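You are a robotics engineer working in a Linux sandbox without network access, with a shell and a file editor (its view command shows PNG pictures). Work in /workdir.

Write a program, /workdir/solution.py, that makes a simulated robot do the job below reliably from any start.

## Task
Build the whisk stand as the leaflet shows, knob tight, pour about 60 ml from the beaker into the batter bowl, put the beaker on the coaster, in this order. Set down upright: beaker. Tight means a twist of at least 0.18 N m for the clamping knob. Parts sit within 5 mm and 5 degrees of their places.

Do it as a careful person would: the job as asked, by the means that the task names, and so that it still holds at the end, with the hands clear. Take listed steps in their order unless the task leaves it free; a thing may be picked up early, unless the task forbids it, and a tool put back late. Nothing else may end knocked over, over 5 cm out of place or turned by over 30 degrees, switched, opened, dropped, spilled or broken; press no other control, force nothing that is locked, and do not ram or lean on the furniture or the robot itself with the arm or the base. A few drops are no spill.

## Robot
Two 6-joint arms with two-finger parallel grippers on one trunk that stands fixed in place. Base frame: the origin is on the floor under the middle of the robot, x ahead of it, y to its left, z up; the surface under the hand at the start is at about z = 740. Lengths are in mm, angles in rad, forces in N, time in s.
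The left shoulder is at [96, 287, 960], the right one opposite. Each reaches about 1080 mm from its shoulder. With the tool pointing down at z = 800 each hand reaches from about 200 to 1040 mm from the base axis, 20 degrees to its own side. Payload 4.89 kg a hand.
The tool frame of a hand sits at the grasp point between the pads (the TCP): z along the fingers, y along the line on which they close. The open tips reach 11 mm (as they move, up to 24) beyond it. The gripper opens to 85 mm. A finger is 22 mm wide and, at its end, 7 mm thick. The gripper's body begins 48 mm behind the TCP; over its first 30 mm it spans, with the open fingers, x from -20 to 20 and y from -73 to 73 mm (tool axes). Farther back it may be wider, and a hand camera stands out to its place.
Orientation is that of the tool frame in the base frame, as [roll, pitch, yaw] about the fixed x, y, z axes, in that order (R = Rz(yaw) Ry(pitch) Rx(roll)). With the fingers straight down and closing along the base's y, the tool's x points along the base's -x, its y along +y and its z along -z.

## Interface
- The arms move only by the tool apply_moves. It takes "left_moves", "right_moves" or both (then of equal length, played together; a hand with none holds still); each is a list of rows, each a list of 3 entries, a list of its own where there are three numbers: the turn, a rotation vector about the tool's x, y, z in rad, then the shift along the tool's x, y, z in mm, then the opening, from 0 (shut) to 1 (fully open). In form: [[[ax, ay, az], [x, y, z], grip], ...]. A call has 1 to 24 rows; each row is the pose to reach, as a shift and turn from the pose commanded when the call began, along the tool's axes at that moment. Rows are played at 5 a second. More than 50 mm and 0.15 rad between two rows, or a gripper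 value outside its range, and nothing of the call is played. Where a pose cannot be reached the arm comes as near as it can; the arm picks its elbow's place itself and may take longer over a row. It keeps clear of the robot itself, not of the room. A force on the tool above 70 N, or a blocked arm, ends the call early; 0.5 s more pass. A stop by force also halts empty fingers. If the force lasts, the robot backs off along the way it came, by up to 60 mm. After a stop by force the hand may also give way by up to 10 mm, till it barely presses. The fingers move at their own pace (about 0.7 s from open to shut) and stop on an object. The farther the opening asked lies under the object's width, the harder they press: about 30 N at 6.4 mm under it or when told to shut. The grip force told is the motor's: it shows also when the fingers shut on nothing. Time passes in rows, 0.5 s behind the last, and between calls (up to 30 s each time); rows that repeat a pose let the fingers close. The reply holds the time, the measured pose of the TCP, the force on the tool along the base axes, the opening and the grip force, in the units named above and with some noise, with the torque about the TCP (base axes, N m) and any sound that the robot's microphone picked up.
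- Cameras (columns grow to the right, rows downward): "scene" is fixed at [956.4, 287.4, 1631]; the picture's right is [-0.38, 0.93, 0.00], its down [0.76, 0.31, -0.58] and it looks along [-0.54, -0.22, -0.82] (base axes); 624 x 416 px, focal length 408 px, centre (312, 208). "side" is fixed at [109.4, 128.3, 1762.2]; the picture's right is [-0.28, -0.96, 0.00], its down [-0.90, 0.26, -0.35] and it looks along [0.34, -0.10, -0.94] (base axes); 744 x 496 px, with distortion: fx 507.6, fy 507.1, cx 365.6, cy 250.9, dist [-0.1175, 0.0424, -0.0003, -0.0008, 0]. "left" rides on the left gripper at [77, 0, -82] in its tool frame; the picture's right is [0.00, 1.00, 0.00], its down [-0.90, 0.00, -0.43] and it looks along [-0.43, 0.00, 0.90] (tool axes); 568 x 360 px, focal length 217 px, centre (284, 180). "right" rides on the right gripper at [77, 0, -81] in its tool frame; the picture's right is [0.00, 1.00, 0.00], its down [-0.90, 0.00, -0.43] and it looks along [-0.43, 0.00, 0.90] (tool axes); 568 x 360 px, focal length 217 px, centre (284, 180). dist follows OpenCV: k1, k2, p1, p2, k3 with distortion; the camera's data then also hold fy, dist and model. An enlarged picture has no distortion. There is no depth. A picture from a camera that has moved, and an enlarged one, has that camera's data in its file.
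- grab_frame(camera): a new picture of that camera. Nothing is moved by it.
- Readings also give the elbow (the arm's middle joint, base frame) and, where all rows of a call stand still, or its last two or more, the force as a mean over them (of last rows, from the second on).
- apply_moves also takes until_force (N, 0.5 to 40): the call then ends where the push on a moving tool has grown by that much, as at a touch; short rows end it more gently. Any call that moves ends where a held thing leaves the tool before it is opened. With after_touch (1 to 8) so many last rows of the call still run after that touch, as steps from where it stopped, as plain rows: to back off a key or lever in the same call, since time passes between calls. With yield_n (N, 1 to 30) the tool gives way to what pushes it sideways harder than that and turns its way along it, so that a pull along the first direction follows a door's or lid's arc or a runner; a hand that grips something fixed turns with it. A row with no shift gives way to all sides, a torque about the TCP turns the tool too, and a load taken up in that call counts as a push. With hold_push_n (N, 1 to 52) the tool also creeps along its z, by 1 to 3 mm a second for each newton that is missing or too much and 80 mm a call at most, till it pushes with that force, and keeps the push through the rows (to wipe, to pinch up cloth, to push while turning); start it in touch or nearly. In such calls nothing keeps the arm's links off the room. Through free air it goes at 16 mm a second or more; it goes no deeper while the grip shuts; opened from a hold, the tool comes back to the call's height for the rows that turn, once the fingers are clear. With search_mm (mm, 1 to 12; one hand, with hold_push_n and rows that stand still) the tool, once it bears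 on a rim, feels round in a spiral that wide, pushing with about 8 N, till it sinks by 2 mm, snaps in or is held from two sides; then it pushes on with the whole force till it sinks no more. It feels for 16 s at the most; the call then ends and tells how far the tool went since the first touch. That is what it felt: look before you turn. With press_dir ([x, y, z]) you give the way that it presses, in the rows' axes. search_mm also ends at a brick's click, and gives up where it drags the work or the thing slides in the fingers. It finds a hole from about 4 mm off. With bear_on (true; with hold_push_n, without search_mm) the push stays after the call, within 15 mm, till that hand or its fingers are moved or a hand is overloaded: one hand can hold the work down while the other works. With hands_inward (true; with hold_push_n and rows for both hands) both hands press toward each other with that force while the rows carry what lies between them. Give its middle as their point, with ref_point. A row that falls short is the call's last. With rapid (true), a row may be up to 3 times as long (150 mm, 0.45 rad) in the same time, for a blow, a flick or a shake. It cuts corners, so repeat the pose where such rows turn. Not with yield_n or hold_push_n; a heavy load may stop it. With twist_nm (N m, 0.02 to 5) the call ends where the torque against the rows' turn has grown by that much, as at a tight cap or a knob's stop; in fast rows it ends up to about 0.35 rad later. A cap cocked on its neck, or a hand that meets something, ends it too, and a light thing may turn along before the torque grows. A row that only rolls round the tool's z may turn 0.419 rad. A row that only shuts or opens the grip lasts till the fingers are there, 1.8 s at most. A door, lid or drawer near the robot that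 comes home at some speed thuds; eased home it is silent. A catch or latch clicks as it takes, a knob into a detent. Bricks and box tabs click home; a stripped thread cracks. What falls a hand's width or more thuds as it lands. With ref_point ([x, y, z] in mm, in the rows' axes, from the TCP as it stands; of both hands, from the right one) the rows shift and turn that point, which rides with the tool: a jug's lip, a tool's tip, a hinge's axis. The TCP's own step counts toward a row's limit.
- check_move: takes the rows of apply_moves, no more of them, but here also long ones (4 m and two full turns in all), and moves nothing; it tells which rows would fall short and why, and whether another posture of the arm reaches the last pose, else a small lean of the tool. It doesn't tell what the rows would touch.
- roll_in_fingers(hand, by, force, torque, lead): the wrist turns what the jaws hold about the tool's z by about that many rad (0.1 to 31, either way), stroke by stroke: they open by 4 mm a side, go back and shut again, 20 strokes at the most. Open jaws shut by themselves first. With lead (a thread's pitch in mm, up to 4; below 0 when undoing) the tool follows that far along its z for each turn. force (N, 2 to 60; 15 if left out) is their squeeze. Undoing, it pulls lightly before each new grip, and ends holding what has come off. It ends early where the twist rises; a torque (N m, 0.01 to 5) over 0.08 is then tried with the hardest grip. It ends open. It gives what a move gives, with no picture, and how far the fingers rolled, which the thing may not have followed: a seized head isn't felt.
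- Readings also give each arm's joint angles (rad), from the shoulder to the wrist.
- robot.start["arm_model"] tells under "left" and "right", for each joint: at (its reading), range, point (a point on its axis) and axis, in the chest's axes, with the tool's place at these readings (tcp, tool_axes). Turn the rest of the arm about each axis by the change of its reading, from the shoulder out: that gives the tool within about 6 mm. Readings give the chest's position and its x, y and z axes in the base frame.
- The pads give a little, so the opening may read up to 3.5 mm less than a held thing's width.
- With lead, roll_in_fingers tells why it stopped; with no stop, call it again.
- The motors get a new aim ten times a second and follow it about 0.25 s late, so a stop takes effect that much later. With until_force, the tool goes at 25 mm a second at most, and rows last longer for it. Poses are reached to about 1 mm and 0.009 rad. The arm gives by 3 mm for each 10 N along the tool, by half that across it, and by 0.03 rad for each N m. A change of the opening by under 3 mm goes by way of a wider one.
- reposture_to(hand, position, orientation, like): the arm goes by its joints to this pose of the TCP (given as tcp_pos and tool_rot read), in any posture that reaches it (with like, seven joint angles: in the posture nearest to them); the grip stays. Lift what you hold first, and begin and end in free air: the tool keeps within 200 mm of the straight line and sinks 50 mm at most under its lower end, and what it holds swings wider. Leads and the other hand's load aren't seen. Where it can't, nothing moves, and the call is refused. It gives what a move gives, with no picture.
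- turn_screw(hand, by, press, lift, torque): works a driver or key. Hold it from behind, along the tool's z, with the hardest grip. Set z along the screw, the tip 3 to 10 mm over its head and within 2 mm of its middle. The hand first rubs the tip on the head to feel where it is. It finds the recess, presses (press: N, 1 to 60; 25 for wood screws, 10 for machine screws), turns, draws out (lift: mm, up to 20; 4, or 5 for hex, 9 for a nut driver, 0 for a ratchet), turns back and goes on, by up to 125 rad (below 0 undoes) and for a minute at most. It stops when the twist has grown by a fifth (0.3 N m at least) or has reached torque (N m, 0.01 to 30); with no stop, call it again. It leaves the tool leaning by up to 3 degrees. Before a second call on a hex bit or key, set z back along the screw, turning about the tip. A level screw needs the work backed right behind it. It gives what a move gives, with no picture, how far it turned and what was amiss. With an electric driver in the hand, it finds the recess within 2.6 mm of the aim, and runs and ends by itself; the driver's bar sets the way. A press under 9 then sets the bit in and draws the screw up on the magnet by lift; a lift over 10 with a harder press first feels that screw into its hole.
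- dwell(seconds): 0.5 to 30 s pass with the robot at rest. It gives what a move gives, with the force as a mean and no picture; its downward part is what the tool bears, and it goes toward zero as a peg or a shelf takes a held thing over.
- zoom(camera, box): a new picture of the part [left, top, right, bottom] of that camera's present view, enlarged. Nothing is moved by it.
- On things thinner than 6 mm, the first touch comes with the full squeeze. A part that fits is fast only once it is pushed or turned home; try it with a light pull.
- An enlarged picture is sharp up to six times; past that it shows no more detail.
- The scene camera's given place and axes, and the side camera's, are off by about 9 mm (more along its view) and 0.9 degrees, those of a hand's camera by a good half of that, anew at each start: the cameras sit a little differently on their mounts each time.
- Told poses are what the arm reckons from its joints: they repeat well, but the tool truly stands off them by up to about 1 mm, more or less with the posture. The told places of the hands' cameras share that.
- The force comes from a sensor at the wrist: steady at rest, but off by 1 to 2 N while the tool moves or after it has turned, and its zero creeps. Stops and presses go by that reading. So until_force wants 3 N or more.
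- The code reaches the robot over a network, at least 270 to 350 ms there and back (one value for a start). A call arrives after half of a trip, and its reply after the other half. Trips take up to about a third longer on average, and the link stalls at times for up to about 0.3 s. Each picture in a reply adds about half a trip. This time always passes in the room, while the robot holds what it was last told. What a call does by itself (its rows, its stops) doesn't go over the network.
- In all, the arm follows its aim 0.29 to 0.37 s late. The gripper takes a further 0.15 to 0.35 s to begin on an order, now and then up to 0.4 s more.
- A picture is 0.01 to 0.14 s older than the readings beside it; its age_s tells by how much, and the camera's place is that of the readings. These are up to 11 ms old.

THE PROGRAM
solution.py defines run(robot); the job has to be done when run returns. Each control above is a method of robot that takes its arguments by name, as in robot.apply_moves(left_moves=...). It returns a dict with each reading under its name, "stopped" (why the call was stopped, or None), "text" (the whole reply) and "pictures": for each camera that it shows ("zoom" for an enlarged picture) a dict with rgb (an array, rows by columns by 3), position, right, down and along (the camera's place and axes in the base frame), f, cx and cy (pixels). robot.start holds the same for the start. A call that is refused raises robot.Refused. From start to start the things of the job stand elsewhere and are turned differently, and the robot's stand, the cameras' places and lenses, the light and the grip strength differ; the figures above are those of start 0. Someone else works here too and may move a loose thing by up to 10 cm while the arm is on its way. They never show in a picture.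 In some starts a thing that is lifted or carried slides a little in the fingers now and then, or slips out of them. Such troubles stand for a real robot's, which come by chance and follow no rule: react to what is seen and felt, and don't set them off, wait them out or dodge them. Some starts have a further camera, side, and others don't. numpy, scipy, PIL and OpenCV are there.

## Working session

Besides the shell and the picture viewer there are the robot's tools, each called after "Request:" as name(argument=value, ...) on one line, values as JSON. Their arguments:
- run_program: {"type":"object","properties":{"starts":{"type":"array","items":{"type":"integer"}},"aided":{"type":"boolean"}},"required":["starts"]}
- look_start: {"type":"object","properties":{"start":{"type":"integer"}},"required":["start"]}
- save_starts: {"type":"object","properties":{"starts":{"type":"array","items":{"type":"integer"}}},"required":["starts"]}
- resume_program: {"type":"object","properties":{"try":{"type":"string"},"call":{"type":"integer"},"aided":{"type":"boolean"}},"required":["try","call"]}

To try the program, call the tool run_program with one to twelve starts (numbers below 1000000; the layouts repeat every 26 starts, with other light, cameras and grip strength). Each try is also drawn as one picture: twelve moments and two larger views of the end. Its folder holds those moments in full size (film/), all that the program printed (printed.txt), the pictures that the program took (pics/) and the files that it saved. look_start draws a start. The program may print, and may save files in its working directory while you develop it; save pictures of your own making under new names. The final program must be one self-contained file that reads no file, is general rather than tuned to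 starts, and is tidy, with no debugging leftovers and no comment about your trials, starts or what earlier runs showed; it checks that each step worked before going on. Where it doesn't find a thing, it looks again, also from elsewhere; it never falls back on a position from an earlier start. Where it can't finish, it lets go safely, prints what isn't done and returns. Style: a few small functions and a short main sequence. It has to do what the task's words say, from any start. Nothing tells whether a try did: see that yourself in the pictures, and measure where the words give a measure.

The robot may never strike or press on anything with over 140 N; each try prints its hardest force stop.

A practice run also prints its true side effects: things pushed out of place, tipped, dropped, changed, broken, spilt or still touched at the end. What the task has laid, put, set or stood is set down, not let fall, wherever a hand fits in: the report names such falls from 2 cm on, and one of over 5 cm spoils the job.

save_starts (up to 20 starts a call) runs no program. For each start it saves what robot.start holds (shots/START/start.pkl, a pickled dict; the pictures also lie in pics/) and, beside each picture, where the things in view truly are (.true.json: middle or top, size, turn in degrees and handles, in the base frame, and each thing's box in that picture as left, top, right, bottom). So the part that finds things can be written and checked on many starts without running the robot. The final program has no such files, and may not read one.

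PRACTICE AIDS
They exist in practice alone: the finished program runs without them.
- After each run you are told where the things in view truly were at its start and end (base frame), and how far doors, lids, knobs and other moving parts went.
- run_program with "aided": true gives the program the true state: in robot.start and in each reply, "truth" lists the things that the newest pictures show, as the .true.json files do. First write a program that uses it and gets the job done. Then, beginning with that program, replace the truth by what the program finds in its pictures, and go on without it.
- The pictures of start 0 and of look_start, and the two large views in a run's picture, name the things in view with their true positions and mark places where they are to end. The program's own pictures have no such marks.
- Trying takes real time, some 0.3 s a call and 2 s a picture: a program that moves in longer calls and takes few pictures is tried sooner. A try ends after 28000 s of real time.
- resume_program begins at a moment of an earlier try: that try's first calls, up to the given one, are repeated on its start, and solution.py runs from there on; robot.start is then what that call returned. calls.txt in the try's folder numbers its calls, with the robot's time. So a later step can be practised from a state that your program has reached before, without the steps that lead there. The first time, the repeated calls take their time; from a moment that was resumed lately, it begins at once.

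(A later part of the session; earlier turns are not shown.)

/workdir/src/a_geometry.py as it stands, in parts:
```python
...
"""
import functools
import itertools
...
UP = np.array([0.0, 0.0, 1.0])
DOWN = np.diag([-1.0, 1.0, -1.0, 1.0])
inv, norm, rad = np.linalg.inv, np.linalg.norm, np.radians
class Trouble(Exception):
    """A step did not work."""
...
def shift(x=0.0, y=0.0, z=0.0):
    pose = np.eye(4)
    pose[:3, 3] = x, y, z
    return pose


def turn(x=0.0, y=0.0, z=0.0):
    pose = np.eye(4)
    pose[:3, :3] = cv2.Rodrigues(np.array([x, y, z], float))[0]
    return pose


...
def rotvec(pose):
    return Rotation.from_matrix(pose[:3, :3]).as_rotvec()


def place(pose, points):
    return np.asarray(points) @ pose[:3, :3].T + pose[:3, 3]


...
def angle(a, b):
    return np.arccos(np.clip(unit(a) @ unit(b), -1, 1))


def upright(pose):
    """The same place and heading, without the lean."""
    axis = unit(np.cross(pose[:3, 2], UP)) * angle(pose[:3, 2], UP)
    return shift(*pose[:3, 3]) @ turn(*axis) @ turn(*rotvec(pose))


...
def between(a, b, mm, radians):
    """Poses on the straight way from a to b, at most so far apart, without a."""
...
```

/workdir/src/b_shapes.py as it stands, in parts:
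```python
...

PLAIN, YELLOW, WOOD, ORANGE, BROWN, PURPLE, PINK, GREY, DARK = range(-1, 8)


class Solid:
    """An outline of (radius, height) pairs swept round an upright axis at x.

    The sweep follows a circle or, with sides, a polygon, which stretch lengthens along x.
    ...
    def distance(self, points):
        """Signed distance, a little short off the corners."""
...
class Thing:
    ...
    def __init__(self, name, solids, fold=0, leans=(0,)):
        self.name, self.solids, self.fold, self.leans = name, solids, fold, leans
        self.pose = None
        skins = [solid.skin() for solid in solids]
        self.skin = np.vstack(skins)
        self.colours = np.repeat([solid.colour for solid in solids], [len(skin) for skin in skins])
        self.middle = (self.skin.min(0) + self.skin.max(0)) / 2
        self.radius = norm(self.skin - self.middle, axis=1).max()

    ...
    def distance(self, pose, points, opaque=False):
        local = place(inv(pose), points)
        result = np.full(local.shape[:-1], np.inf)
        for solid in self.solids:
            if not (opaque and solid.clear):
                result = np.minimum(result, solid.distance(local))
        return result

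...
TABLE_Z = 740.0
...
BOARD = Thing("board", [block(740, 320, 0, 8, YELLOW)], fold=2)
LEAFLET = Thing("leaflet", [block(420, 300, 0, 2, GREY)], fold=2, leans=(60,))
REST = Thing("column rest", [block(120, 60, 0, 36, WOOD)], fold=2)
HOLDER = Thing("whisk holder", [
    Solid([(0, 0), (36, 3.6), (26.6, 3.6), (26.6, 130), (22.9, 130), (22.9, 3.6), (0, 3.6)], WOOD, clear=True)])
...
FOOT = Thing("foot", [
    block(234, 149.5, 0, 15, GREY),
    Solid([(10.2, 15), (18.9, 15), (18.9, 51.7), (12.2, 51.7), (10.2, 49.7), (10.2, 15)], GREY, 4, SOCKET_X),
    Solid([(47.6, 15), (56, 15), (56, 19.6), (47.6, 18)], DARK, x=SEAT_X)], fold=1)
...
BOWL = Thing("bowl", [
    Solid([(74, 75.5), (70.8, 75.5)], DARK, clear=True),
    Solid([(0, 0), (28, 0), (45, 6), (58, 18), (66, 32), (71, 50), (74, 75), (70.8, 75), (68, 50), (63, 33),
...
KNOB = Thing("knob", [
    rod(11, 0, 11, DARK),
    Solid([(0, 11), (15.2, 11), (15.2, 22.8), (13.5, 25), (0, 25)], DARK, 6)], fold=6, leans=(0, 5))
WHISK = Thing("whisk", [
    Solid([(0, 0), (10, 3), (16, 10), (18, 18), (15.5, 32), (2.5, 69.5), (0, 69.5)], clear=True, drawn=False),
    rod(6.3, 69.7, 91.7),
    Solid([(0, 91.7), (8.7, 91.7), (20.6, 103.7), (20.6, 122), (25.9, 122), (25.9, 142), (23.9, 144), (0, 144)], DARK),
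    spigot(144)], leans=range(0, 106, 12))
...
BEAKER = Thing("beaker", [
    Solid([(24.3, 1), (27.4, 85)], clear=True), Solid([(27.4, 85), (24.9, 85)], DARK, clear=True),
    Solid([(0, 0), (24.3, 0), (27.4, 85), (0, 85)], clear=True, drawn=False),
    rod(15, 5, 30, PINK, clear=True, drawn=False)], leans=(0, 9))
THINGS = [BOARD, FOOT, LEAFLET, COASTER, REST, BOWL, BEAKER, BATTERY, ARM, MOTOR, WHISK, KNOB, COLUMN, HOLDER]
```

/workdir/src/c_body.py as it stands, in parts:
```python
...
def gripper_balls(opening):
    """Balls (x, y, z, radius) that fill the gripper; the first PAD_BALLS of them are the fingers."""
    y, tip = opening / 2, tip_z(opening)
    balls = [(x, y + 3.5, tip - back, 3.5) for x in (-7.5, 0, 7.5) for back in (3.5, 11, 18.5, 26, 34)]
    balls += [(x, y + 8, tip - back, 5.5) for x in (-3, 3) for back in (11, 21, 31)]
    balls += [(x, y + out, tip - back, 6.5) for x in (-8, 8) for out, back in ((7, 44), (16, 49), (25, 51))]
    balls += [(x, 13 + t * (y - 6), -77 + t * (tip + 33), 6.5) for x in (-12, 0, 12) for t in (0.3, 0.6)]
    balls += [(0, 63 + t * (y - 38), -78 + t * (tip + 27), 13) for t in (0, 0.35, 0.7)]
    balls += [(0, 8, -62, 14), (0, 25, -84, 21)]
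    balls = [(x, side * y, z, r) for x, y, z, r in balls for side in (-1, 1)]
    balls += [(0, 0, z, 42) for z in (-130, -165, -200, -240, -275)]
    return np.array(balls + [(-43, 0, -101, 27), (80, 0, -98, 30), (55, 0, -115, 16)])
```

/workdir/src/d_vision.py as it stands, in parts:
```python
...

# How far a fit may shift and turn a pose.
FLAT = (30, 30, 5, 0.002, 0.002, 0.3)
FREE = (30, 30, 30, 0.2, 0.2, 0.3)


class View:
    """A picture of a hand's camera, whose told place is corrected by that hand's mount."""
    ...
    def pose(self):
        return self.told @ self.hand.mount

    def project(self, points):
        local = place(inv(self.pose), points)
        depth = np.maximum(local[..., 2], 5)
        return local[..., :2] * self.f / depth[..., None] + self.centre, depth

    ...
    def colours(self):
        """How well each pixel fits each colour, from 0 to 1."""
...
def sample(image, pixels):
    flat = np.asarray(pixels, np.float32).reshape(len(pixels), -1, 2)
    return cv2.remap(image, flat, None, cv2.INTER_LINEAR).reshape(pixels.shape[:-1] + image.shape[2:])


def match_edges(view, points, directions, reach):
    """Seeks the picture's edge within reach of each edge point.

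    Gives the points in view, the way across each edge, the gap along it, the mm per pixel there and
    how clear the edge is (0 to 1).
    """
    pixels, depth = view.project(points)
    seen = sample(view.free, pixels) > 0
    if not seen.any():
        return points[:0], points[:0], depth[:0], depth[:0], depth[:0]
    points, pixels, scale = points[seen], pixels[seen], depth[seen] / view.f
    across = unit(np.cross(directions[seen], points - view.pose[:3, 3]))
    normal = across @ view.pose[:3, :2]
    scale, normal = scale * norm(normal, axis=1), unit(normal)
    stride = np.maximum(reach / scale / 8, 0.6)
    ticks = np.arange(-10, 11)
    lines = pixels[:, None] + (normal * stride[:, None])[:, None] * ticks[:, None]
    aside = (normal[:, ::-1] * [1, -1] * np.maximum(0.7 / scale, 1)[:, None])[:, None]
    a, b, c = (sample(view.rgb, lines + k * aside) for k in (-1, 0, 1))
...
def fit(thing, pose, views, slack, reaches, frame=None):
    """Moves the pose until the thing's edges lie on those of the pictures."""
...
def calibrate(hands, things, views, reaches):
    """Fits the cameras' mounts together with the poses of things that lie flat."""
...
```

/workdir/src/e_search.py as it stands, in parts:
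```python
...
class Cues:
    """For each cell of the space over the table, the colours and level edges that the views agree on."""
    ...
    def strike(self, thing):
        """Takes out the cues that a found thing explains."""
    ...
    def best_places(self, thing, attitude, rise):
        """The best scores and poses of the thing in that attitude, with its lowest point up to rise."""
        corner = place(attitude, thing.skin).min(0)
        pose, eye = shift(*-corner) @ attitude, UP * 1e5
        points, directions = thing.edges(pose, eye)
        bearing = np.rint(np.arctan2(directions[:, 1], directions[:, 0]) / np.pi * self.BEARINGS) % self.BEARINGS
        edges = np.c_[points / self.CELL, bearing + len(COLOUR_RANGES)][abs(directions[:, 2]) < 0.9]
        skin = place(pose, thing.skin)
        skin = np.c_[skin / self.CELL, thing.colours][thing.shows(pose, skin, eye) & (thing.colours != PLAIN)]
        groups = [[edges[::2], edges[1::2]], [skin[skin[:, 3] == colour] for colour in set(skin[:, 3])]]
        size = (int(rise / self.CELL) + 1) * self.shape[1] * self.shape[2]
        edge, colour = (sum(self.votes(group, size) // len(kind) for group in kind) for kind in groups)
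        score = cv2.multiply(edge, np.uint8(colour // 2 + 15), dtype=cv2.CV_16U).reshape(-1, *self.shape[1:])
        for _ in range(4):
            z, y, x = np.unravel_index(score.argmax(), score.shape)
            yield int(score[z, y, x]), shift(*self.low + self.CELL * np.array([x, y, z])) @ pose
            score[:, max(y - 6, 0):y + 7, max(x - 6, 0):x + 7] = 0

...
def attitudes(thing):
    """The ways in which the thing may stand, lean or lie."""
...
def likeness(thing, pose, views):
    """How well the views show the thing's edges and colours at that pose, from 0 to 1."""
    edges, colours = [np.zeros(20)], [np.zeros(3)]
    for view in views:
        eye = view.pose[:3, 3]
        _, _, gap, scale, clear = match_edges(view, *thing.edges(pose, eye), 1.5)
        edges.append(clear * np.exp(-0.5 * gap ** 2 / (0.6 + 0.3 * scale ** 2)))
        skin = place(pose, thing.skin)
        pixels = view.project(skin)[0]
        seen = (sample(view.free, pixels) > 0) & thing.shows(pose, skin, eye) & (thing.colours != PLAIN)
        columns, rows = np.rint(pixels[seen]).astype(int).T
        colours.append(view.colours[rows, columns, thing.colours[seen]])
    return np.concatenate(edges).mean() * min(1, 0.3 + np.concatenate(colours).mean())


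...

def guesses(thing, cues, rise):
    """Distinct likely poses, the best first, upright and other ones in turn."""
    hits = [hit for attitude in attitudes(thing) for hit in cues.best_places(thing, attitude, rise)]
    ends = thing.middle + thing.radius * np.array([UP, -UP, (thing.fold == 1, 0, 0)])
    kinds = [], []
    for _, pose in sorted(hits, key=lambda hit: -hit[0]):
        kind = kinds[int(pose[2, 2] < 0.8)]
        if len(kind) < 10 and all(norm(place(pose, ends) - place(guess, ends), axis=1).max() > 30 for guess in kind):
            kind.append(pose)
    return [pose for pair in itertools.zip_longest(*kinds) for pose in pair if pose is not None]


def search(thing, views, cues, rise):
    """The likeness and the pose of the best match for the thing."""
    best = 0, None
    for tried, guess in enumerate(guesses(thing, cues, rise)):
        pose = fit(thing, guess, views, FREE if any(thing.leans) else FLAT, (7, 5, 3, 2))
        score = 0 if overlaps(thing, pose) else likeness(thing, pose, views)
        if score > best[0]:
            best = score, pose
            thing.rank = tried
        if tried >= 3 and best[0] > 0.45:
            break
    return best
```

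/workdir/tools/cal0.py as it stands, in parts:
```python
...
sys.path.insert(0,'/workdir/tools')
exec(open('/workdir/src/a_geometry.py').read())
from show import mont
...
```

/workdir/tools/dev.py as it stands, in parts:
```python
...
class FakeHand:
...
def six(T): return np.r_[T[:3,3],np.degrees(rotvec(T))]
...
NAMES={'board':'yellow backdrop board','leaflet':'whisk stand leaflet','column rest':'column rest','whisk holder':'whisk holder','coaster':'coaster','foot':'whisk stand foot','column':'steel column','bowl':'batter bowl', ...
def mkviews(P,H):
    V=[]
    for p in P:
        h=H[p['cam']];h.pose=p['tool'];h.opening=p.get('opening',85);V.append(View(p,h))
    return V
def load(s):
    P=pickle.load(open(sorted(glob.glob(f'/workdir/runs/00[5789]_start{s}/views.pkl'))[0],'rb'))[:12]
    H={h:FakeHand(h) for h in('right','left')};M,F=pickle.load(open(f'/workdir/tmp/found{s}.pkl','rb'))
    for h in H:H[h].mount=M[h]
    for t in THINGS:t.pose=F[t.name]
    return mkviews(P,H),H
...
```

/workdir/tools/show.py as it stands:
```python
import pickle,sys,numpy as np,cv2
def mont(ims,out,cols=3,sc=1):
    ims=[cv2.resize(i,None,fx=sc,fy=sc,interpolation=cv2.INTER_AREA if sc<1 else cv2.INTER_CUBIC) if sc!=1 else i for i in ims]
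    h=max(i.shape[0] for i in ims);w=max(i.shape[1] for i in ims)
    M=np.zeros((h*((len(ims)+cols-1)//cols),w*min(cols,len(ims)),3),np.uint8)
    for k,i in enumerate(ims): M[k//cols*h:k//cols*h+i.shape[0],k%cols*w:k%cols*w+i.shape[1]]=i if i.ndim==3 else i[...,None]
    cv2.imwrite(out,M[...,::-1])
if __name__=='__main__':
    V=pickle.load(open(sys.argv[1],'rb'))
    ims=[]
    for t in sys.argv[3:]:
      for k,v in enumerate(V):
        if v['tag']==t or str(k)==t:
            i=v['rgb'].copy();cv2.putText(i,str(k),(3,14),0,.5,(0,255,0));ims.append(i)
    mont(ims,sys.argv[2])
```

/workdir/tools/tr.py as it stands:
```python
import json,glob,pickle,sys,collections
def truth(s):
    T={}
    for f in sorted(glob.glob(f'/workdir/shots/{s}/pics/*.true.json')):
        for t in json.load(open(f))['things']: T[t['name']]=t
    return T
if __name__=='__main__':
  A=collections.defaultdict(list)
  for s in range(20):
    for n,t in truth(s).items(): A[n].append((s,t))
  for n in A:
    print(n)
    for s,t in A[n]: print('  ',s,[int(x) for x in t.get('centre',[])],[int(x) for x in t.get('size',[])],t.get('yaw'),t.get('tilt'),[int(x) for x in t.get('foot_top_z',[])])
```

View /workdir/tmp/a.png

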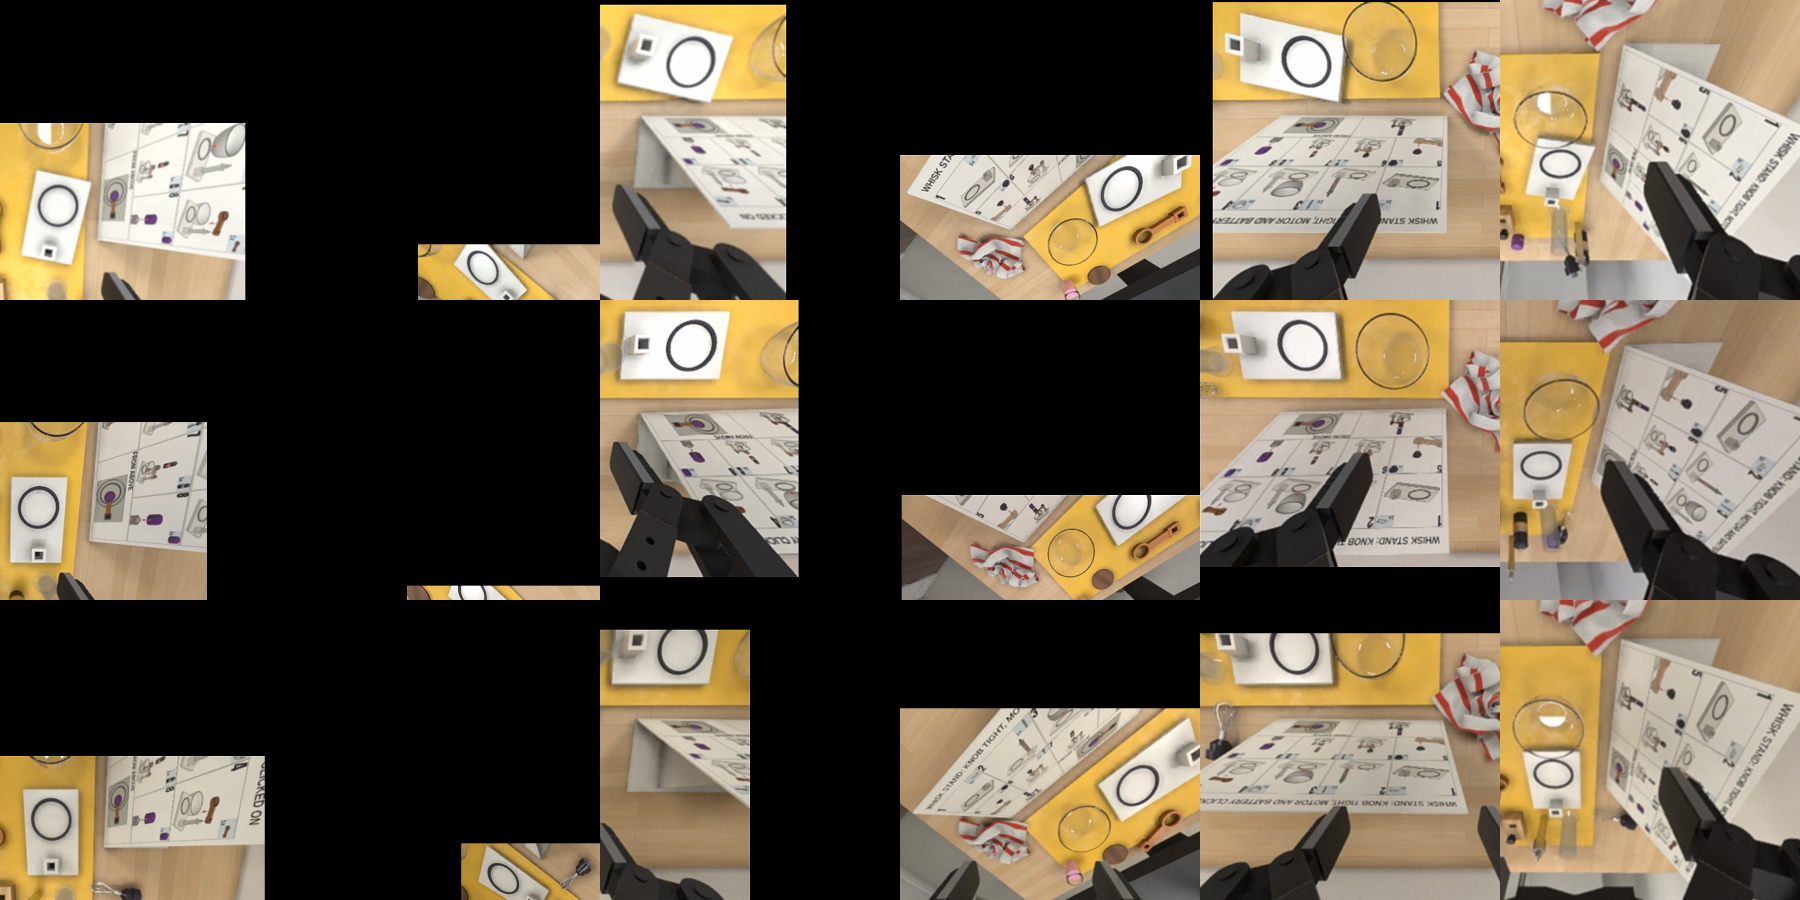

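```bash
cd /workdir && python3 - <<'EOF'
p='src/d_vision.py';s=open(p).read()
s=s.replace('''    flat = np.asarray(pixels, np.float32).reshape(len(pixels), -1, 2)
    return cv2.remap(image, flat, None, cv2.INTER_LINEAR).reshape(pixels.shape[:-1] + image.shape[2:])
''','''    shape = pixels.shape[:-1] + image.shape[2:]
    if not len(pixels):
        return np.zeros(shape)
    flat = np.asarray(pixels, np.float32).reshape(len(pixels), -1, 2)
    return cv2.remap(image, flat, None, cv2.INTER_LINEAR).reshape(shape)
''').replace('''    if not seen.any():
        return points[:0], points[:0], depth[:0], depth[:0], depth[:0]
''','')
open(p,'w').write(s)
EOF
cat > tmp/t3.py <<'EOF'
exec(open('/workdir/tools/dev.py').read())
for s in (0,1,2,3,4,6,7,9,10,11,12,13,16,17,18,19):
    V,H=load(s);b=truth(s).get(NAMES['board']);o=''
    for h in H:
        A=[]
        for v in V:
            if v.hand.name!=h: continue
            pts=np.array([place(FOOT.pose,[40,45,15]),REST.pose[:3,3]+[70,50,0],REST.pose[:3,3]+[100,-230,-8]])
            px=v.project(pts)[0];c=np.log(sample(v.rgb,px)+15);c[sample(v.free,px)==0]=np.nan;A.append(-np.diff(c,axis=1))
        o+=str(np.nanmedian(A,0).ravel())
    print(s,six(BOARD.pose)[:3],b and b['centre'],o)
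EOF
python3 tmp/t3.py 2>&1 | tail -16
```

```text
0 [517.28  62.21 741.56] [518.0, 63.0, 744.0] [0.   0.   0.17 0.76 0.17 0.22][0.02 0.08 0.22 0.8  0.36 0.08]
1 [470.84 -30.24 741.31] None [-0.    0.05  0.15  0.75  0.14  0.24][0.04 0.03 0.25 0.83 0.19 0.22]
2 [422.71  57.37 739.99] [423.0, 58.0, 744.0] [0.03 0.07 0.21 0.78 0.18 0.27][-0.01  0.05  0.19  0.79  0.15  0.39]
3 [469.82 -59.75 740.72] None [-0.    0.02  0.17  0.77  0.14  0.2 ][0.01 0.03 0.21 0.82 0.15 0.22]
4 [576.51 105.78 739.57] [576.0, 105.0, 744.0] [-0.    0.03  0.21  0.85  0.16  0.22][0.01 0.04 0.24 0.8  0.2  0.24]
6 [470.   -50.66 740.32] None [0.05 0.04 0.23 0.77 0.18 0.21][0.03 0.03 0.23 0.84 0.19 0.18]
7 [527.48  20.09 740.11] None [0.05 0.09 0.25 0.88 0.14 0.01][0.03 0.07 0.23 0.76 0.2  0.21]
9 [525.53  58.   740.17] None [-0.    0.    0.17  0.42  0.16  0.2 ][0.01 0.02 0.18 0.42 0.16 0.21]
10 [474.41  -4.79 740.72] [475.0, -3.0, 744.0] [-0.    0.01  0.2   0.76  0.13  0.19][ 0.01 -0.01  0.16  0.38  0.15  0.19]
11 [ 420.06 -227.48  739.45] [421.0, 20.0, 745.0] [0.09 0.2  0.22 0.8  0.17 0.25][0.06 0.11 0.23 0.82 0.18 0.25]
12 [569.6   21.24 739.02] [571.0, 20.0, 744.0] [-0.    0.01  0.17  0.72  0.16  0.2 ][0.01 0.02 0.24 0.78 0.2  0.23]
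13 [415.93   5.58 738.93] [416.0, 6.0, 744.0] [0.03 0.06 0.19 0.74 0.16 0.23][0.03 0.06 0.24 0.85 0.17 0.25]
16 [521.05 120.08 740.68] [521.0, 120.0, 744.0] [0.04 0.08 0.25 0.86 0.18 0.27][0.06 0.1  0.27 0.83 0.19 0.28]
17 [585.34 -36.88 740.24] [585.0, -36.0, 744.0] [-0.01  0.05  0.18  0.8   0.16  0.28][-0.03  0.04  0.17  0.65  0.14  0.25]
18 [570.19 -29.63 739.67] [571.0, -30.0, 744.0] [0.01 0.03 0.21 0.81 0.15 0.2 ][0.02 0.02 0.22 0.69 0.16 0.31]
19 [477.49 -91.01 739.83] [478.0, -91.0, 744.0] [0.05 0.08 0.25 0.87 0.18 0.24][0.02 0.05 0.22 0.84 0.18 0.29]
```

```bash
cd /workdir && cat > tmp/t3.py <<'EOF'
exec(open('/workdir/tools/dev.py').read())
for s in (11,3,13):
    V,H=load(s)
    for h in H.values():h.mount=np.eye(4)
    for t in THINGS:t.pose=None
    c=Cues(V,high=(1170,640,TABLE_Z+70))
    print([(sc,six(p)[[0,1,5]]) for sc,p in sorted([h for a in attitudes(BOARD) for h in c.best_places(BOARD,a,0)],key=lambda h:-h[0])[:5]])
    for g in guesses(BOARD,c,0)[:6]:
        p=fit(BOARD,g,V,FLAT,(7,5,3,2));print(six(g),six(p),likeness(BOARD,p,V))
    if s==11: mont([c.grid[k,0]*36 for k in (0,1,8,12)],'tmp/a.png',4)
EOF
python3 tmp/t3.py 2>&1 | tail -26
```

```text
[(8214, array([ 422.11, -228.8 ,   90.71])), (7770, array([ 422.56, -230.58,   92.13])), (7519, array([ 418.45, -230.  ,   89.29])), (7370, array([418.45,  22.  ,  89.29])), (7326, array([418.11,  23.2 ,  90.71]))]
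[ 422.11 -228.8   740.      0.      0.     90.71] [ 422.96 -224.53  742.14   -0.12    0.04   90.23] 0.24421750133822276
[418.45  22.   740.     0.     0.    89.29] [420.84  22.39 742.63  -0.06   0.06  89.67] 0.21422468716470025
[370.45  22.   740.     0.     0.    89.29] [372.44  19.43 745.95  -0.06   0.09  90.14] 0.2231776506855069
[418.11 -12.8  740.     0.     0.    90.71] [419.85  -9.29 741.37  -0.03   0.02  90.9 ] 0.13673675324180906
[418.83 259.41 740.     0.     0.    93.54] [417.73 260.85 740.62  -0.01   0.01  92.39] 0.16338298414042254
[453.48 248.79 740.     0.     0.    85.04] [452.48 247.25 739.3    0.04  -0.05  84.56] 0.10679774456299072
[(8120, array([470.11, -60.8 ,  90.71])), (7957, array([470.45, -62.  ,  89.29])), (7797, array([ 474.11, -272.8 ,   90.71])), (7412, array([470.56, -62.58,  92.13])), (7245, array([ 470.45, -274.  ,   89.29]))]
[470.11 -60.8  740.     0.     0.    90.71] [470.02 -62.53 743.32  -0.09   0.05  90.74] 0.23059522325566878
[ 474.11 -272.8   740.      0.      0.     90.71] [ 471.96 -270.67  737.77    0.      0.     90.2 ] 0.1910989297141811
[ 470.11 -136.8   740.      0.      0.     90.71] [ 469.41 -134.1   735.72    0.     -0.02   90.64] 0.174135966217595
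[418.11 -56.8  740.     0.     0.    90.71] [420.15 -60.91 738.01   0.1   -0.11  89.93] 0.18087069374612655
[470.56  -6.58 740.     0.     0.    92.13] [470.34  -7.36 741.81   0.     0.01  91.28] 0.14883294588808854
[ 474.56 -234.58  740.      0.      0.     92.13] [ 472.5  -226.76  740.22    0.01    0.03   91.27] 0.15640693936682595
[(6035, array([418.45,  10.  ,  89.29])), (6006, array([407.99,   9.82,  87.87])), (5727, array([414.11,  11.2 ,  90.71])), (5548, array([410.79,  13.42,  86.46])), (5025, array([392.43,   6.7 ,  96.38]))]
[418.45  10.   740.     0.     0.    89.29] [418.26  11.05 738.83  -0.04   0.02  89.51] 0.17363804948472897
[418.45  54.   740.     0.     0.    89.29] [418.33  56.2  738.96  -0.01   0.02  89.63] 0.13781110514243256
[374.56   9.42 740.     0.     0.    92.13] [372.11   8.76 739.8   -0.04   0.02  92.09] 0.12283867984871277
[418.11 -56.8  740.     0.     0.    90.71] [417.66 -59.45 740.04   0.01  -0.01  90.28] 0.11501262794797287
[ 402.79 -222.58  740.      0.      0.     86.46] [ 400.98 -222.23  737.59    0.01   -0.     85.84] 0.13158826747166644
[418.79 113.42 740.     0.     0.    86.46] [419.61 113.61 741.15  -0.02   0.01  86.24] 0.13290934647111155
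```

```bash
cd /workdir && cat > src/f_arm.py <<'EOF'
# ---------------------------------------------------------------- arms

class Hand:
    """One arm with its gripper and its camera."""
    UPPER_ARM, FOREARM, ASIDE, WRIST, TOOL = 425, 392, 134, 100, 242

    def __init__(self, robot, name):
        self.robot, self.name, self.side = robot, name, 1 if name == "left" else -1
        self.base = np.add(robot.start["chest position"], robot.start["arm_model"][name]["point"][0])
        self.other = self.held = self.hold = None
        self.grip, self.mount = 1.0, np.eye(4)
        self.read(robot.start)
        self.wide = View(robot.start["pictures"][name], self)
        self.bracket = inv(self.pose) @ self.wide.told

    def read(self, reply):
        axes = Rotation.from_euler("xyz", reply[self.name + "_tool_rot"]).as_rotvec()
        self.pose = shift(*reply[self.name + "_tcp_pos"]) @ turn(*axes)
        self.opening, self.force = reply[self.name + "_opening"], np.array(reply[self.name + "_wrist_force"])
        return reply

    def play(self, poses, **options):
        """Moves through the poses and gives the last reply."""
        for first in range(0, len(poses), 23):
            ways = [inv(self.pose) @ pose for pose in poses[first:first + 23]]
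            rows = [[rotvec(way).tolist(), way[:3, 3].tolist(), self.grip] for way in ways + ways[-1:]]
            reply = self.read(self.robot.apply_moves(**{self.name + "_moves": rows}, **options))
            if reply["stopped"]:
                break
        return reply

    def go(self, pose, mm=20, **options):
        return self.play(between(self.pose, pose, mm, 0.1), **options)

    def open_to(self, opening):
        self.grip = min(opening / 85, 1.0)
        return self.play([self.pose])

    def look(self, points=None):
        """A new view, enlarged so that it just shows the points."""
        if points is None:
            return View(self.robot.grab_frame(camera=self.name)["pictures"][self.name], self)
        self.wide.told = self.pose @ self.bracket
        size = np.array(self.wide.free.shape[::-1], float)
        pixels = np.clip(self.wide.project(points)[0], 0, size)
        part = size * np.clip(((np.ptp(pixels, axis=0) + 24) / size).max(), 1 / 5, 0.99)
        corner = np.clip((pixels.min(0) + pixels.max(0) - part) / 2, 0, size - part)
        box = np.r_[corner, corner + part].tolist()
        return View(self.robot.zoom(camera=self.name, box=box)["pictures"]["zoom"], self)

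    def posture(self, pose):
        """Swing, reach and height of the wrist, and pitch, roll and twist of the tool."""
        x, y, height = place(pose, -self.TOOL * UP) - self.base
        reach = np.sqrt(max(x * x + y * y - self.ASIDE ** 2, 0))
        swing = np.arctan2(y, x) + self.side * np.arctan2(self.ASIDE, reach)
        axes = turn(z=-swing) @ pose @ DOWN
        return np.array([swing, reach, height, np.arctan2(axes[0, 2], axes[2, 2]),
                         -np.arcsin(np.clip(axes[1, 2], -1, 1)), np.arctan2(axes[1, 0], axes[1, 1])])

    def pose_of(self, posture):
        swing, reach, height, pitch, roll, twist = posture
        wrist = shift(*self.base) @ turn(z=swing) @ shift(reach, -self.side * self.ASIDE, height)
        return wrist @ turn(y=pitch) @ turn(x=roll) @ turn(z=twist) @ DOWN @ shift(z=self.TOOL)

    def arm(self, pose):
        """How far the joints stay from their limits at that pose, and balls that fill the arm."""
        swing, reach, height, pitch, roll, twist = self.posture(pose)
        out, up = reach - self.WRIST * np.cos(pitch), height + self.WRIST * np.sin(pitch)
        a, b = self.UPPER_ARM, self.FOREARM
        bend = np.arccos(np.clip((out * out + up * up - a * a - b * b) / (2 * a * b), -1, 1))
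        lean = np.arctan2(out, up) - np.arctan2(b * np.sin(bend), a + b * np.cos(bend))
        slack = min(2.2 - abs(swing), 1.8 - abs(lean), bend - 0.2, 2.8 - bend, (reach - 60) / 300,
                    2.9 - abs(lean + bend - pitch - 1.8), 1.35 - abs(roll), 3.0 - abs(twist))
        elbow = a * np.sin(lean), a * np.cos(lean)
        balls = [(t * elbow[0], 138, t * elbow[1], 60) for t in (0, 0.25, 0.5, 0.75, 1)]
        balls += [(out + t * (elbow[0] - out), 7, up + t * (elbow[1] - up), 48) for t in (1, 0.8, 0.6, 0.4, 0.2, 0)]
        balls = np.array(balls + [(out, 70, up, 48), (out, self.ASIDE, up, 55), (reach, self.ASIDE, height, 55)])
        balls[:, :3] = place(turn(z=swing), balls[:, :3] * [1, -self.side, 1]) + self.base
        return slack, balls


def gripper_at(pose, opening):
    balls = gripper_balls(int(min(opening, 85)))
    return np.c_[place(pose, balls[:, :3]), balls[:, 3]]


def ball_gap(a, b):
    return (norm(a[:, None, :3] - b[:, :3], axis=2) - a[:, 3:] - b[:, 3]).min()


def gaps(balls, but=()):
    """How far the balls stay from the table, from the robot's trunk and from each thing near them."""
    (x, y, z, r), points = balls.T, balls[:, :3]
    found = [z - TABLE_Z - r, np.minimum(np.maximum(x - 160, z - 810), np.hypot(x, y) - 70) - r]
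    for thing in THINGS:
        if thing.pose is not None and thing not in but:
            near = norm(points - thing.centre, axis=1) < thing.radius + r + 40
            if near.any():
                found.append(thing.distance(thing.pose, points[near]) - r[near])
    return np.array([gap.min() for gap in found])


def strain(hand, pose, opening, but=()):
    """How awkward and cramped a pose is; infinite where it is out of reach or touches something."""
    slack, arm = hand.arm(pose)
    if slack < 0.05:
        return np.inf
    gripper = gripper_at(pose, opening)
    room = np.r_[gaps(np.vstack([arm, gripper]), but), ball_gap(arm[:10], gripper[-14:])]
    if room.min() < 1:
        return np.inf
    return 0.3 / min(slack, 0.8) + np.maximum(4 / room - 0.1, 0).sum() + 1 + pose[2, 2]


def room_at(hand, pose, others):
    """The least gap round the arm and its load; below 0 where the pose is out of reach."""
    slack, arm = hand.arm(pose)
    if slack < 0:
        return -100
    gripper = gripper_at(pose, max(hand.opening, 85 * hand.grip))
    balls = np.vstack([arm, gripper])
    if hand.held:
        skin = place(pose @ hand.hold, hand.held.skin[::3])
        balls = np.vstack([balls, np.c_[skin, np.zeros(len(skin))]])
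    return min(*gaps(balls, [hand.held]), ball_gap(balls, others) - 20, ball_gap(arm[:10], gripper[-14:]) + 20)


def sweep(hand, start, end):
    """Poses on the way that is easiest for the joints or, with the beaker, that keeps it upright."""
    a, b = hand.posture(start), hand.posture(end)
    span = abs(b - a)
    count = int(max(norm([span[0] + span[5], *span[3:5]]) / 0.06,
                    norm([span[0] * max(a[1], b[1]) + 242 * norm(span[3:5]), *span[1:3]]) / 20)) + 1
    poses = [hand.pose_of(posture) for posture in np.linspace(a, b, count + 1)[1:]]
    if hand.held is BEAKER:
        return [upright(pose @ hand.hold) @ inv(hand.hold) for pose in poses[:-1]] + [end]
    return poses


def route(hand, goal):
    """The lowest clear way to the goal: up, across and down."""
    others = np.vstack([hand.other.arm(hand.other.pose)[1], gripper_at(hand.other.pose, 85)[::4] + [0, 0, 0, 20]])
    ends = hand.pose, goal
    needs = [min(room_at(hand, end, others), 8) - 4 for end in ends]
    for margin, height in itertools.product((25, 10), range(780, 1400, 50)):
        tops = [shift(z=max(height - end[2, 3], 0)) @ end for end in ends]
        legs = between(ends[0], tops[0], 22, 1), sweep(hand, *tops), between(tops[1], goal, 22, 1)
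        if all(room_at(hand, pose, others) > need for leg, need in zip(legs, (needs[0], margin, max(needs[1], -3)))
               for pose in leg[::-1]):
            stops = [hand.pose] + [pose for leg in legs for pose in leg[1::2] + leg[-1:]]
            return [pose for a, b in itertools.pairwise(stops) for pose in between(a, b, 48, 0.145)]
    raise Trouble(f"the {hand.name} arm finds no clear way")


def travel(hand, goal):
    stopped = hand.play(route(hand, goal))["stopped"]
    if stopped or norm((hand.pose - goal)[:3, 3]) > 15:
        raise Trouble(f"the {hand.name} arm fell short ({stopped})")


def lookout(hand, x, y, z, yaw, tilt):
    """The tool's pose with its camera at that place, mirrored for the right hand."""
    return shift(x, hand.side * y, z) @ turn(z=-hand.side * rad(yaw)) @ turn(y=-rad(tilt)) @ DOWN @ shift(-77, 0, 81)


def park(hand):
    home = lookout(hand, 330, 600, 1230, 0, 0)
    if norm((hand.pose - home)[:3, 3]) > 20:
        travel(hand, home)


EOF
cat > src/g_look.py <<'EOF'
# ---------------------------------------------------------------- looking

LOOKOUTS = [(300, 40, 1200, 0, 5), (520, 30, 1190, -90, -15), (720, 200, 1220, -140, 5),
            (680, 330, 1220, 0, -15), (540, 500, 1200, 90, 10), (360, 300, 1200, 20, -20)]
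LIKE_ENOUGH = 0.25


def tour(hands, raised=0):
    """Views of the whole table by each hand in turn."""
    views = []
    for hand in hands:
        park(hand.other)
        hand.grip = 1.0
        for spot in LOOKOUTS:
            with contextlib.suppress(Trouble):
                travel(hand, shift(z=raised) @ lookout(hand, *spot))
                views.append(hand.look())
    return views


def find(things, views, *bounds):
    """Seeks the things; those that the views don't show are left without a pose."""
    cues = Cues(views, *bounds)
    for thing in things:
        thing.pose = None
    for thing in sorted(THINGS, key=things.__contains__):
        if thing in things:
            score, pose = search(thing, views, cues)
            thing.pose = pose if score > LIKE_ENOUGH else None
        if thing.pose is not None and thing is not BOARD:
            cues.strike(thing)


def first_calibration(hands, views):
    """Takes for the foot the guess that the cameras' mounts can be fitted to best."""
    trials = []
    for FOOT.pose in guesses(FOOT, Cues(views, high=(1170, 640, TABLE_Z + 70)))[:5]:
        for hand in hands:
            hand.mount = np.eye(4)
        calibrate(hands, [FOOT], views, (16, 12, 9, 6, 4, 3, 2))
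        trials.append((likeness(FOOT, FOOT.pose, views), [hand.mount for hand in hands]))
        if trials[-1][0] > 0.55:
            break
    for hand, hand.mount in zip(hands, max(trials, key=lambda trial: trial[0])[1]):
        pass


def survey(hands):
    views = tour(hands)
    first_calibration(hands, views)
    find(THINGS, views)
    flat = [thing for thing in (BOARD, FOOT, REST) if thing.pose is not None]
    calibrate(hands, flat, views, (3, 2, 2))
    for thing in THINGS:
        if thing.pose is not None and thing not in flat:
            thing.pose = fit(thing, thing.pose, views, thing.slack, (3, 2))
    missing = [thing for thing in THINGS if thing.pose is None]
    if missing:
        find(missing, views + tour(hands[::-1], 80))


EOF
python3 - <<'EOF'
p='src/a_geometry.py';s=open(p).read()
s=s.replace("import functools","import contextlib\nimport functools")
open(p,'w').write(s)
p='src/b_shapes.py';s=open(p).read()
s=s.replace("Solid([(74, 75.5), (70.8, 75.5)], DARK, clear=True)","Solid([(74, 75.5), (70.8, 75.5)], clear=True)")
s=s.replace("Solid([(27.4, 85), (24.9, 85)], DARK, clear=True)","Solid([(27.4, 85), (24.9, 85)], clear=True)")
s=s.replace("""range(-1, 8)
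""","""range(-1, 8)

# How far a fit may shift and turn a pose.
FLAT = (30, 30, 5, 0.002, 0.002, 0.3)
FREE = (30, 30, 30, 0.2, 0.2, 0.3)
""")
s=s.replace("        self.pose = None\n","        self.pose, self.slack = None, FREE if any(leans) else FLAT\n")
open(p,'w').write(s)
p='src/d_vision.py';s=open(p).read()
s=s.replace("""
# How far a fit may shift and turn a pose.
FLAT = (30, 30, 5, 0.002, 0.002, 0.3)
FREE = (30, 30, 30, 0.2, 0.2, 0.3)
""","")
open(p,'w').write(s)
p='src/c_body.py';s=open(p).read()
s=s.replace("; the first PAD_BALLS of them are the fingers.",".")
open(p,'w').write(s)
p='src/e_search.py';s=open(p).read()
s=s.replace("def guesses(thing, cues, rise):","def guesses(thing, cues):").replace("    hits = [hit for","    rise = 60 if thing in (WHISK, KNOB) else 24 if any(thing.leans) else 8\n    hits = [hit for")
s=s.replace("def search(thing, views, cues, rise):","def search(thing, views, cues):").replace("guesses(thing, cues, rise))","guesses(thing, cues))").replace("FREE if any(thing.leans) else FLAT","thing.slack")
s=s.replace("    return np.concatenate(edges).mean() * min(1, 0.3 + np.concatenate(colours).mean())","    tint = min(1, 0.3 + np.concatenate(colours).mean()) if thing.colours.max() > PLAIN else 1\n    return np.concatenate(edges).mean() * tint")
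s=s.replace("cv2.multiply(edge, np.uint8(colour // 2 + 15), dtype=cv2.CV_16U).reshape","np.multiply(edge, np.uint8(colour // 2 + 15), dtype=np.uint16).reshape")
open(p,'w').write(s)
EOF
cat > tmp/t1.py <<'EOF'
exec(open('/workdir/tools/dev.py').read())
cv2.setNumThreads(1)
for s in sys.argv[1:]:
    P=pickle.load(open(sorted(glob.glob(f'runs/00[5789]_start{s}/views.pkl'))[0],'rb'))[:12]
    H={h:FakeHand(h) for h in('right','left')};V=mkviews(P,H);T=truth(s)
    for t in THINGS:t.pose=None
    t0=time.time();tour=lambda *a:V
    survey(list(H.values()));print(s,six(H['right'].mount),six(H['left'].mount),round(time.time()-t0,1))
    out=''
    for t in THINGS:
        g=T.get(NAMES[t.name])
        if t.pose is None: out+=' %s NONE'%t.name;continue
        e=norm(t.centre-g['centre']) if g and t not in(LEAFLET,HOLDER) else 0;dt=abs(np.degrees(angle(t.pose[:3,2],UP))-g['tilt']) if g and t is not LEAFLET else 0
        out+=' %s %.2f#%d%s'%(t.name[-5:],likeness(t,t.pose,V),t.rank,'(%.0f,%.0f)!!'%(e,dt) if e>3 or dt>4 else '')
    print(out,flush=True)
    pickle.dump(({h:H[h].mount for h in H},{t.name:t.pose for t in THINGS}),open(f'tmp/found{s}.pkl','wb'))
EOF
(python3 tmp/t1.py 0 2 3 4 9 > tmp/o1.txt 2>&1 &  python3 tmp/t1.py 11 13 16 18 19 > tmp/o2.txt 2>&1; wait); cat tmp/o1.txt tmp/o2.txt | cut -c1-290
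```

```text
0 [ 5.46 -1.21 -7.96 -0.05 -0.39  0.11] [ 0.53  0.45  4.02 -0.35 -0.34 -0.3 ] 46.7
 board 0.67#0 foot 0.67#0 aflet 0.79#0 aster 0.81#0  rest 0.54#0 bowl 0.80#0 eaker 0.61#0(4,0)!! ttery 0.40#0(2,10)!! r arm 0.63#0(3,0)!! motor 0.50#0(3,0)!! whisk 0.49#1 knob 0.52#0 olumn 0.52#0 older 0.39#0
2 [ 2.34  3.67 -4.02 -0.2  -0.23 -0.19] [-1.17 -3.71  8.46  0.43  0.5   0.58] 50.5
 board 0.71#1 foot 0.70#0 aflet 0.81#0 aster 0.81#0  rest 0.57#3 bowl 0.78#0 eaker 0.58#0(3,1)!! ttery 0.48#0 r arm 0.55#0 motor 0.45#0 whisk 0.54#15 knob 0.47#0 olumn 0.55#0 older 0.36#0
3 [ 0.78  5.25 -3.3   0.22 -0.24  0.11] [ 2.33 -2.81  2.76  0.2  -0.12  0.25] 42.4
 board 0.69#0 foot 0.67#0 aflet 0.80#0 aster 0.68#0  rest 0.62#0 bowl 0.73#0 eaker 0.54#0(4,0)!! ttery 0.45#0 r arm 0.52#0 motor 0.46#2 whisk 0.48#2 knob 0.59#0 olumn 0.47#0 older 0.32#0
4 [-6.02  1.52 -6.1   0.19  0.41 -0.5 ] [ 0.58  0.49 12.95  0.25 -0.51  0.09] 39.7
 board 0.67#0 foot 0.69#0 aflet 0.83#0 aster 0.83#0  rest 0.68#0 bowl 0.73#0 eaker 0.55#0 ttery 0.46#0 r arm 0.63#0 motor 0.73#0 whisk 0.53#1 knob 0.56#0 olumn 0.57#0 older 0.36#0
9 [ 1.12  2.24 -2.13 -0.28 -0.42 -0.02] [-1.08 -1.92 -5.23 -0.01 -0.22 -0.38] 42.3
 board 0.77#0 foot 0.69#0 aflet 0.83#0 aster 0.79#0  rest 0.66#0 bowl 0.72#0 eaker 0.56#0(3,1)!! ttery 0.55#0 r arm 0.53#0 motor 0.67#3 whisk 0.48#7 knob 0.57#0 olumn 0.59#1 older 0.36#0
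11 [ 1.65 -0.54 -0.57  0.26  0.14  0.35] [ 1.53  5.51 -1.1  -0.11 -0.67  0.16] 43.2
 board 0.72#1 foot 0.70#0 aflet 0.80#0 aster 0.80#0  rest 0.67#0 bowl 0.74#0 eaker 0.55#0 ttery 0.42#0 r arm 0.64#0 motor 0.60#0 whisk 0.45#1 knob 0.47#0 olumn 0.53#0 older 0.33#0
13 [ -1.89 -10.88   4.65   0.58  -0.19   0.6 ] [ 0.88 -0.08  9.59 -0.34  0.64 -0.23] 46.9
 board 0.70#0 foot 0.71#0 aflet 0.84#0 aster 0.85#0  rest 0.65#0 bowl 0.79#0 eaker 0.60#0 ttery 0.45#0 r arm 0.61#0 motor 0.58#0 whisk 0.54#1 knob 0.49#0 olumn 0.61#3 older 0.40#0
16 [-0.58  0.2   6.31 -1.05  0.08  0.21] [-4.85 -0.28  8.71 -0.16  0.27 -0.08] 45.6
 board 0.73#0 foot 0.67#0 aflet 0.81#0 aster 0.81#0  rest 0.58#0 bowl 0.70#0 eaker 0.51#0 ttery 0.42#0 r arm 0.59#0 motor 0.63#3 whisk 0.47#4 knob 0.48#0 olumn 0.45#10 older 0.33#0
18 [ -2.77   4.33 -14.03  -0.19  -0.04  -0.15] [ 1.65 -2.04  4.54  0.18  0.18 -0.15] 41.9
 board 0.75#0 foot 0.71#0 aflet 0.83#0 aster 0.84#0  rest 0.71#0 bowl 0.80#0 eaker 0.57#0(4,0)!! ttery 0.49#0(3,1)!! r arm 0.65#0 motor 0.49#0 whisk 0.50#11 knob 0.61#0 olumn 0.63#0 older 0.34#0
19 [-0.04  2.25  4.67  0.38 -0.06 -0.17] [-3.32 -4.05  1.08 -0.76  0.23 -0.13] 40.2
 board 0.77#0 foot 0.70#0 aflet 0.86#0 aster 0.82#0  rest 0.66#0 bowl 0.80#0 eaker 0.58#0 ttery 0.43#0 r arm 0.62#0 motor 0.68#3 whisk 0.47#1 knob 0.47#0 olumn 0.53#1 older 0.33#0
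```

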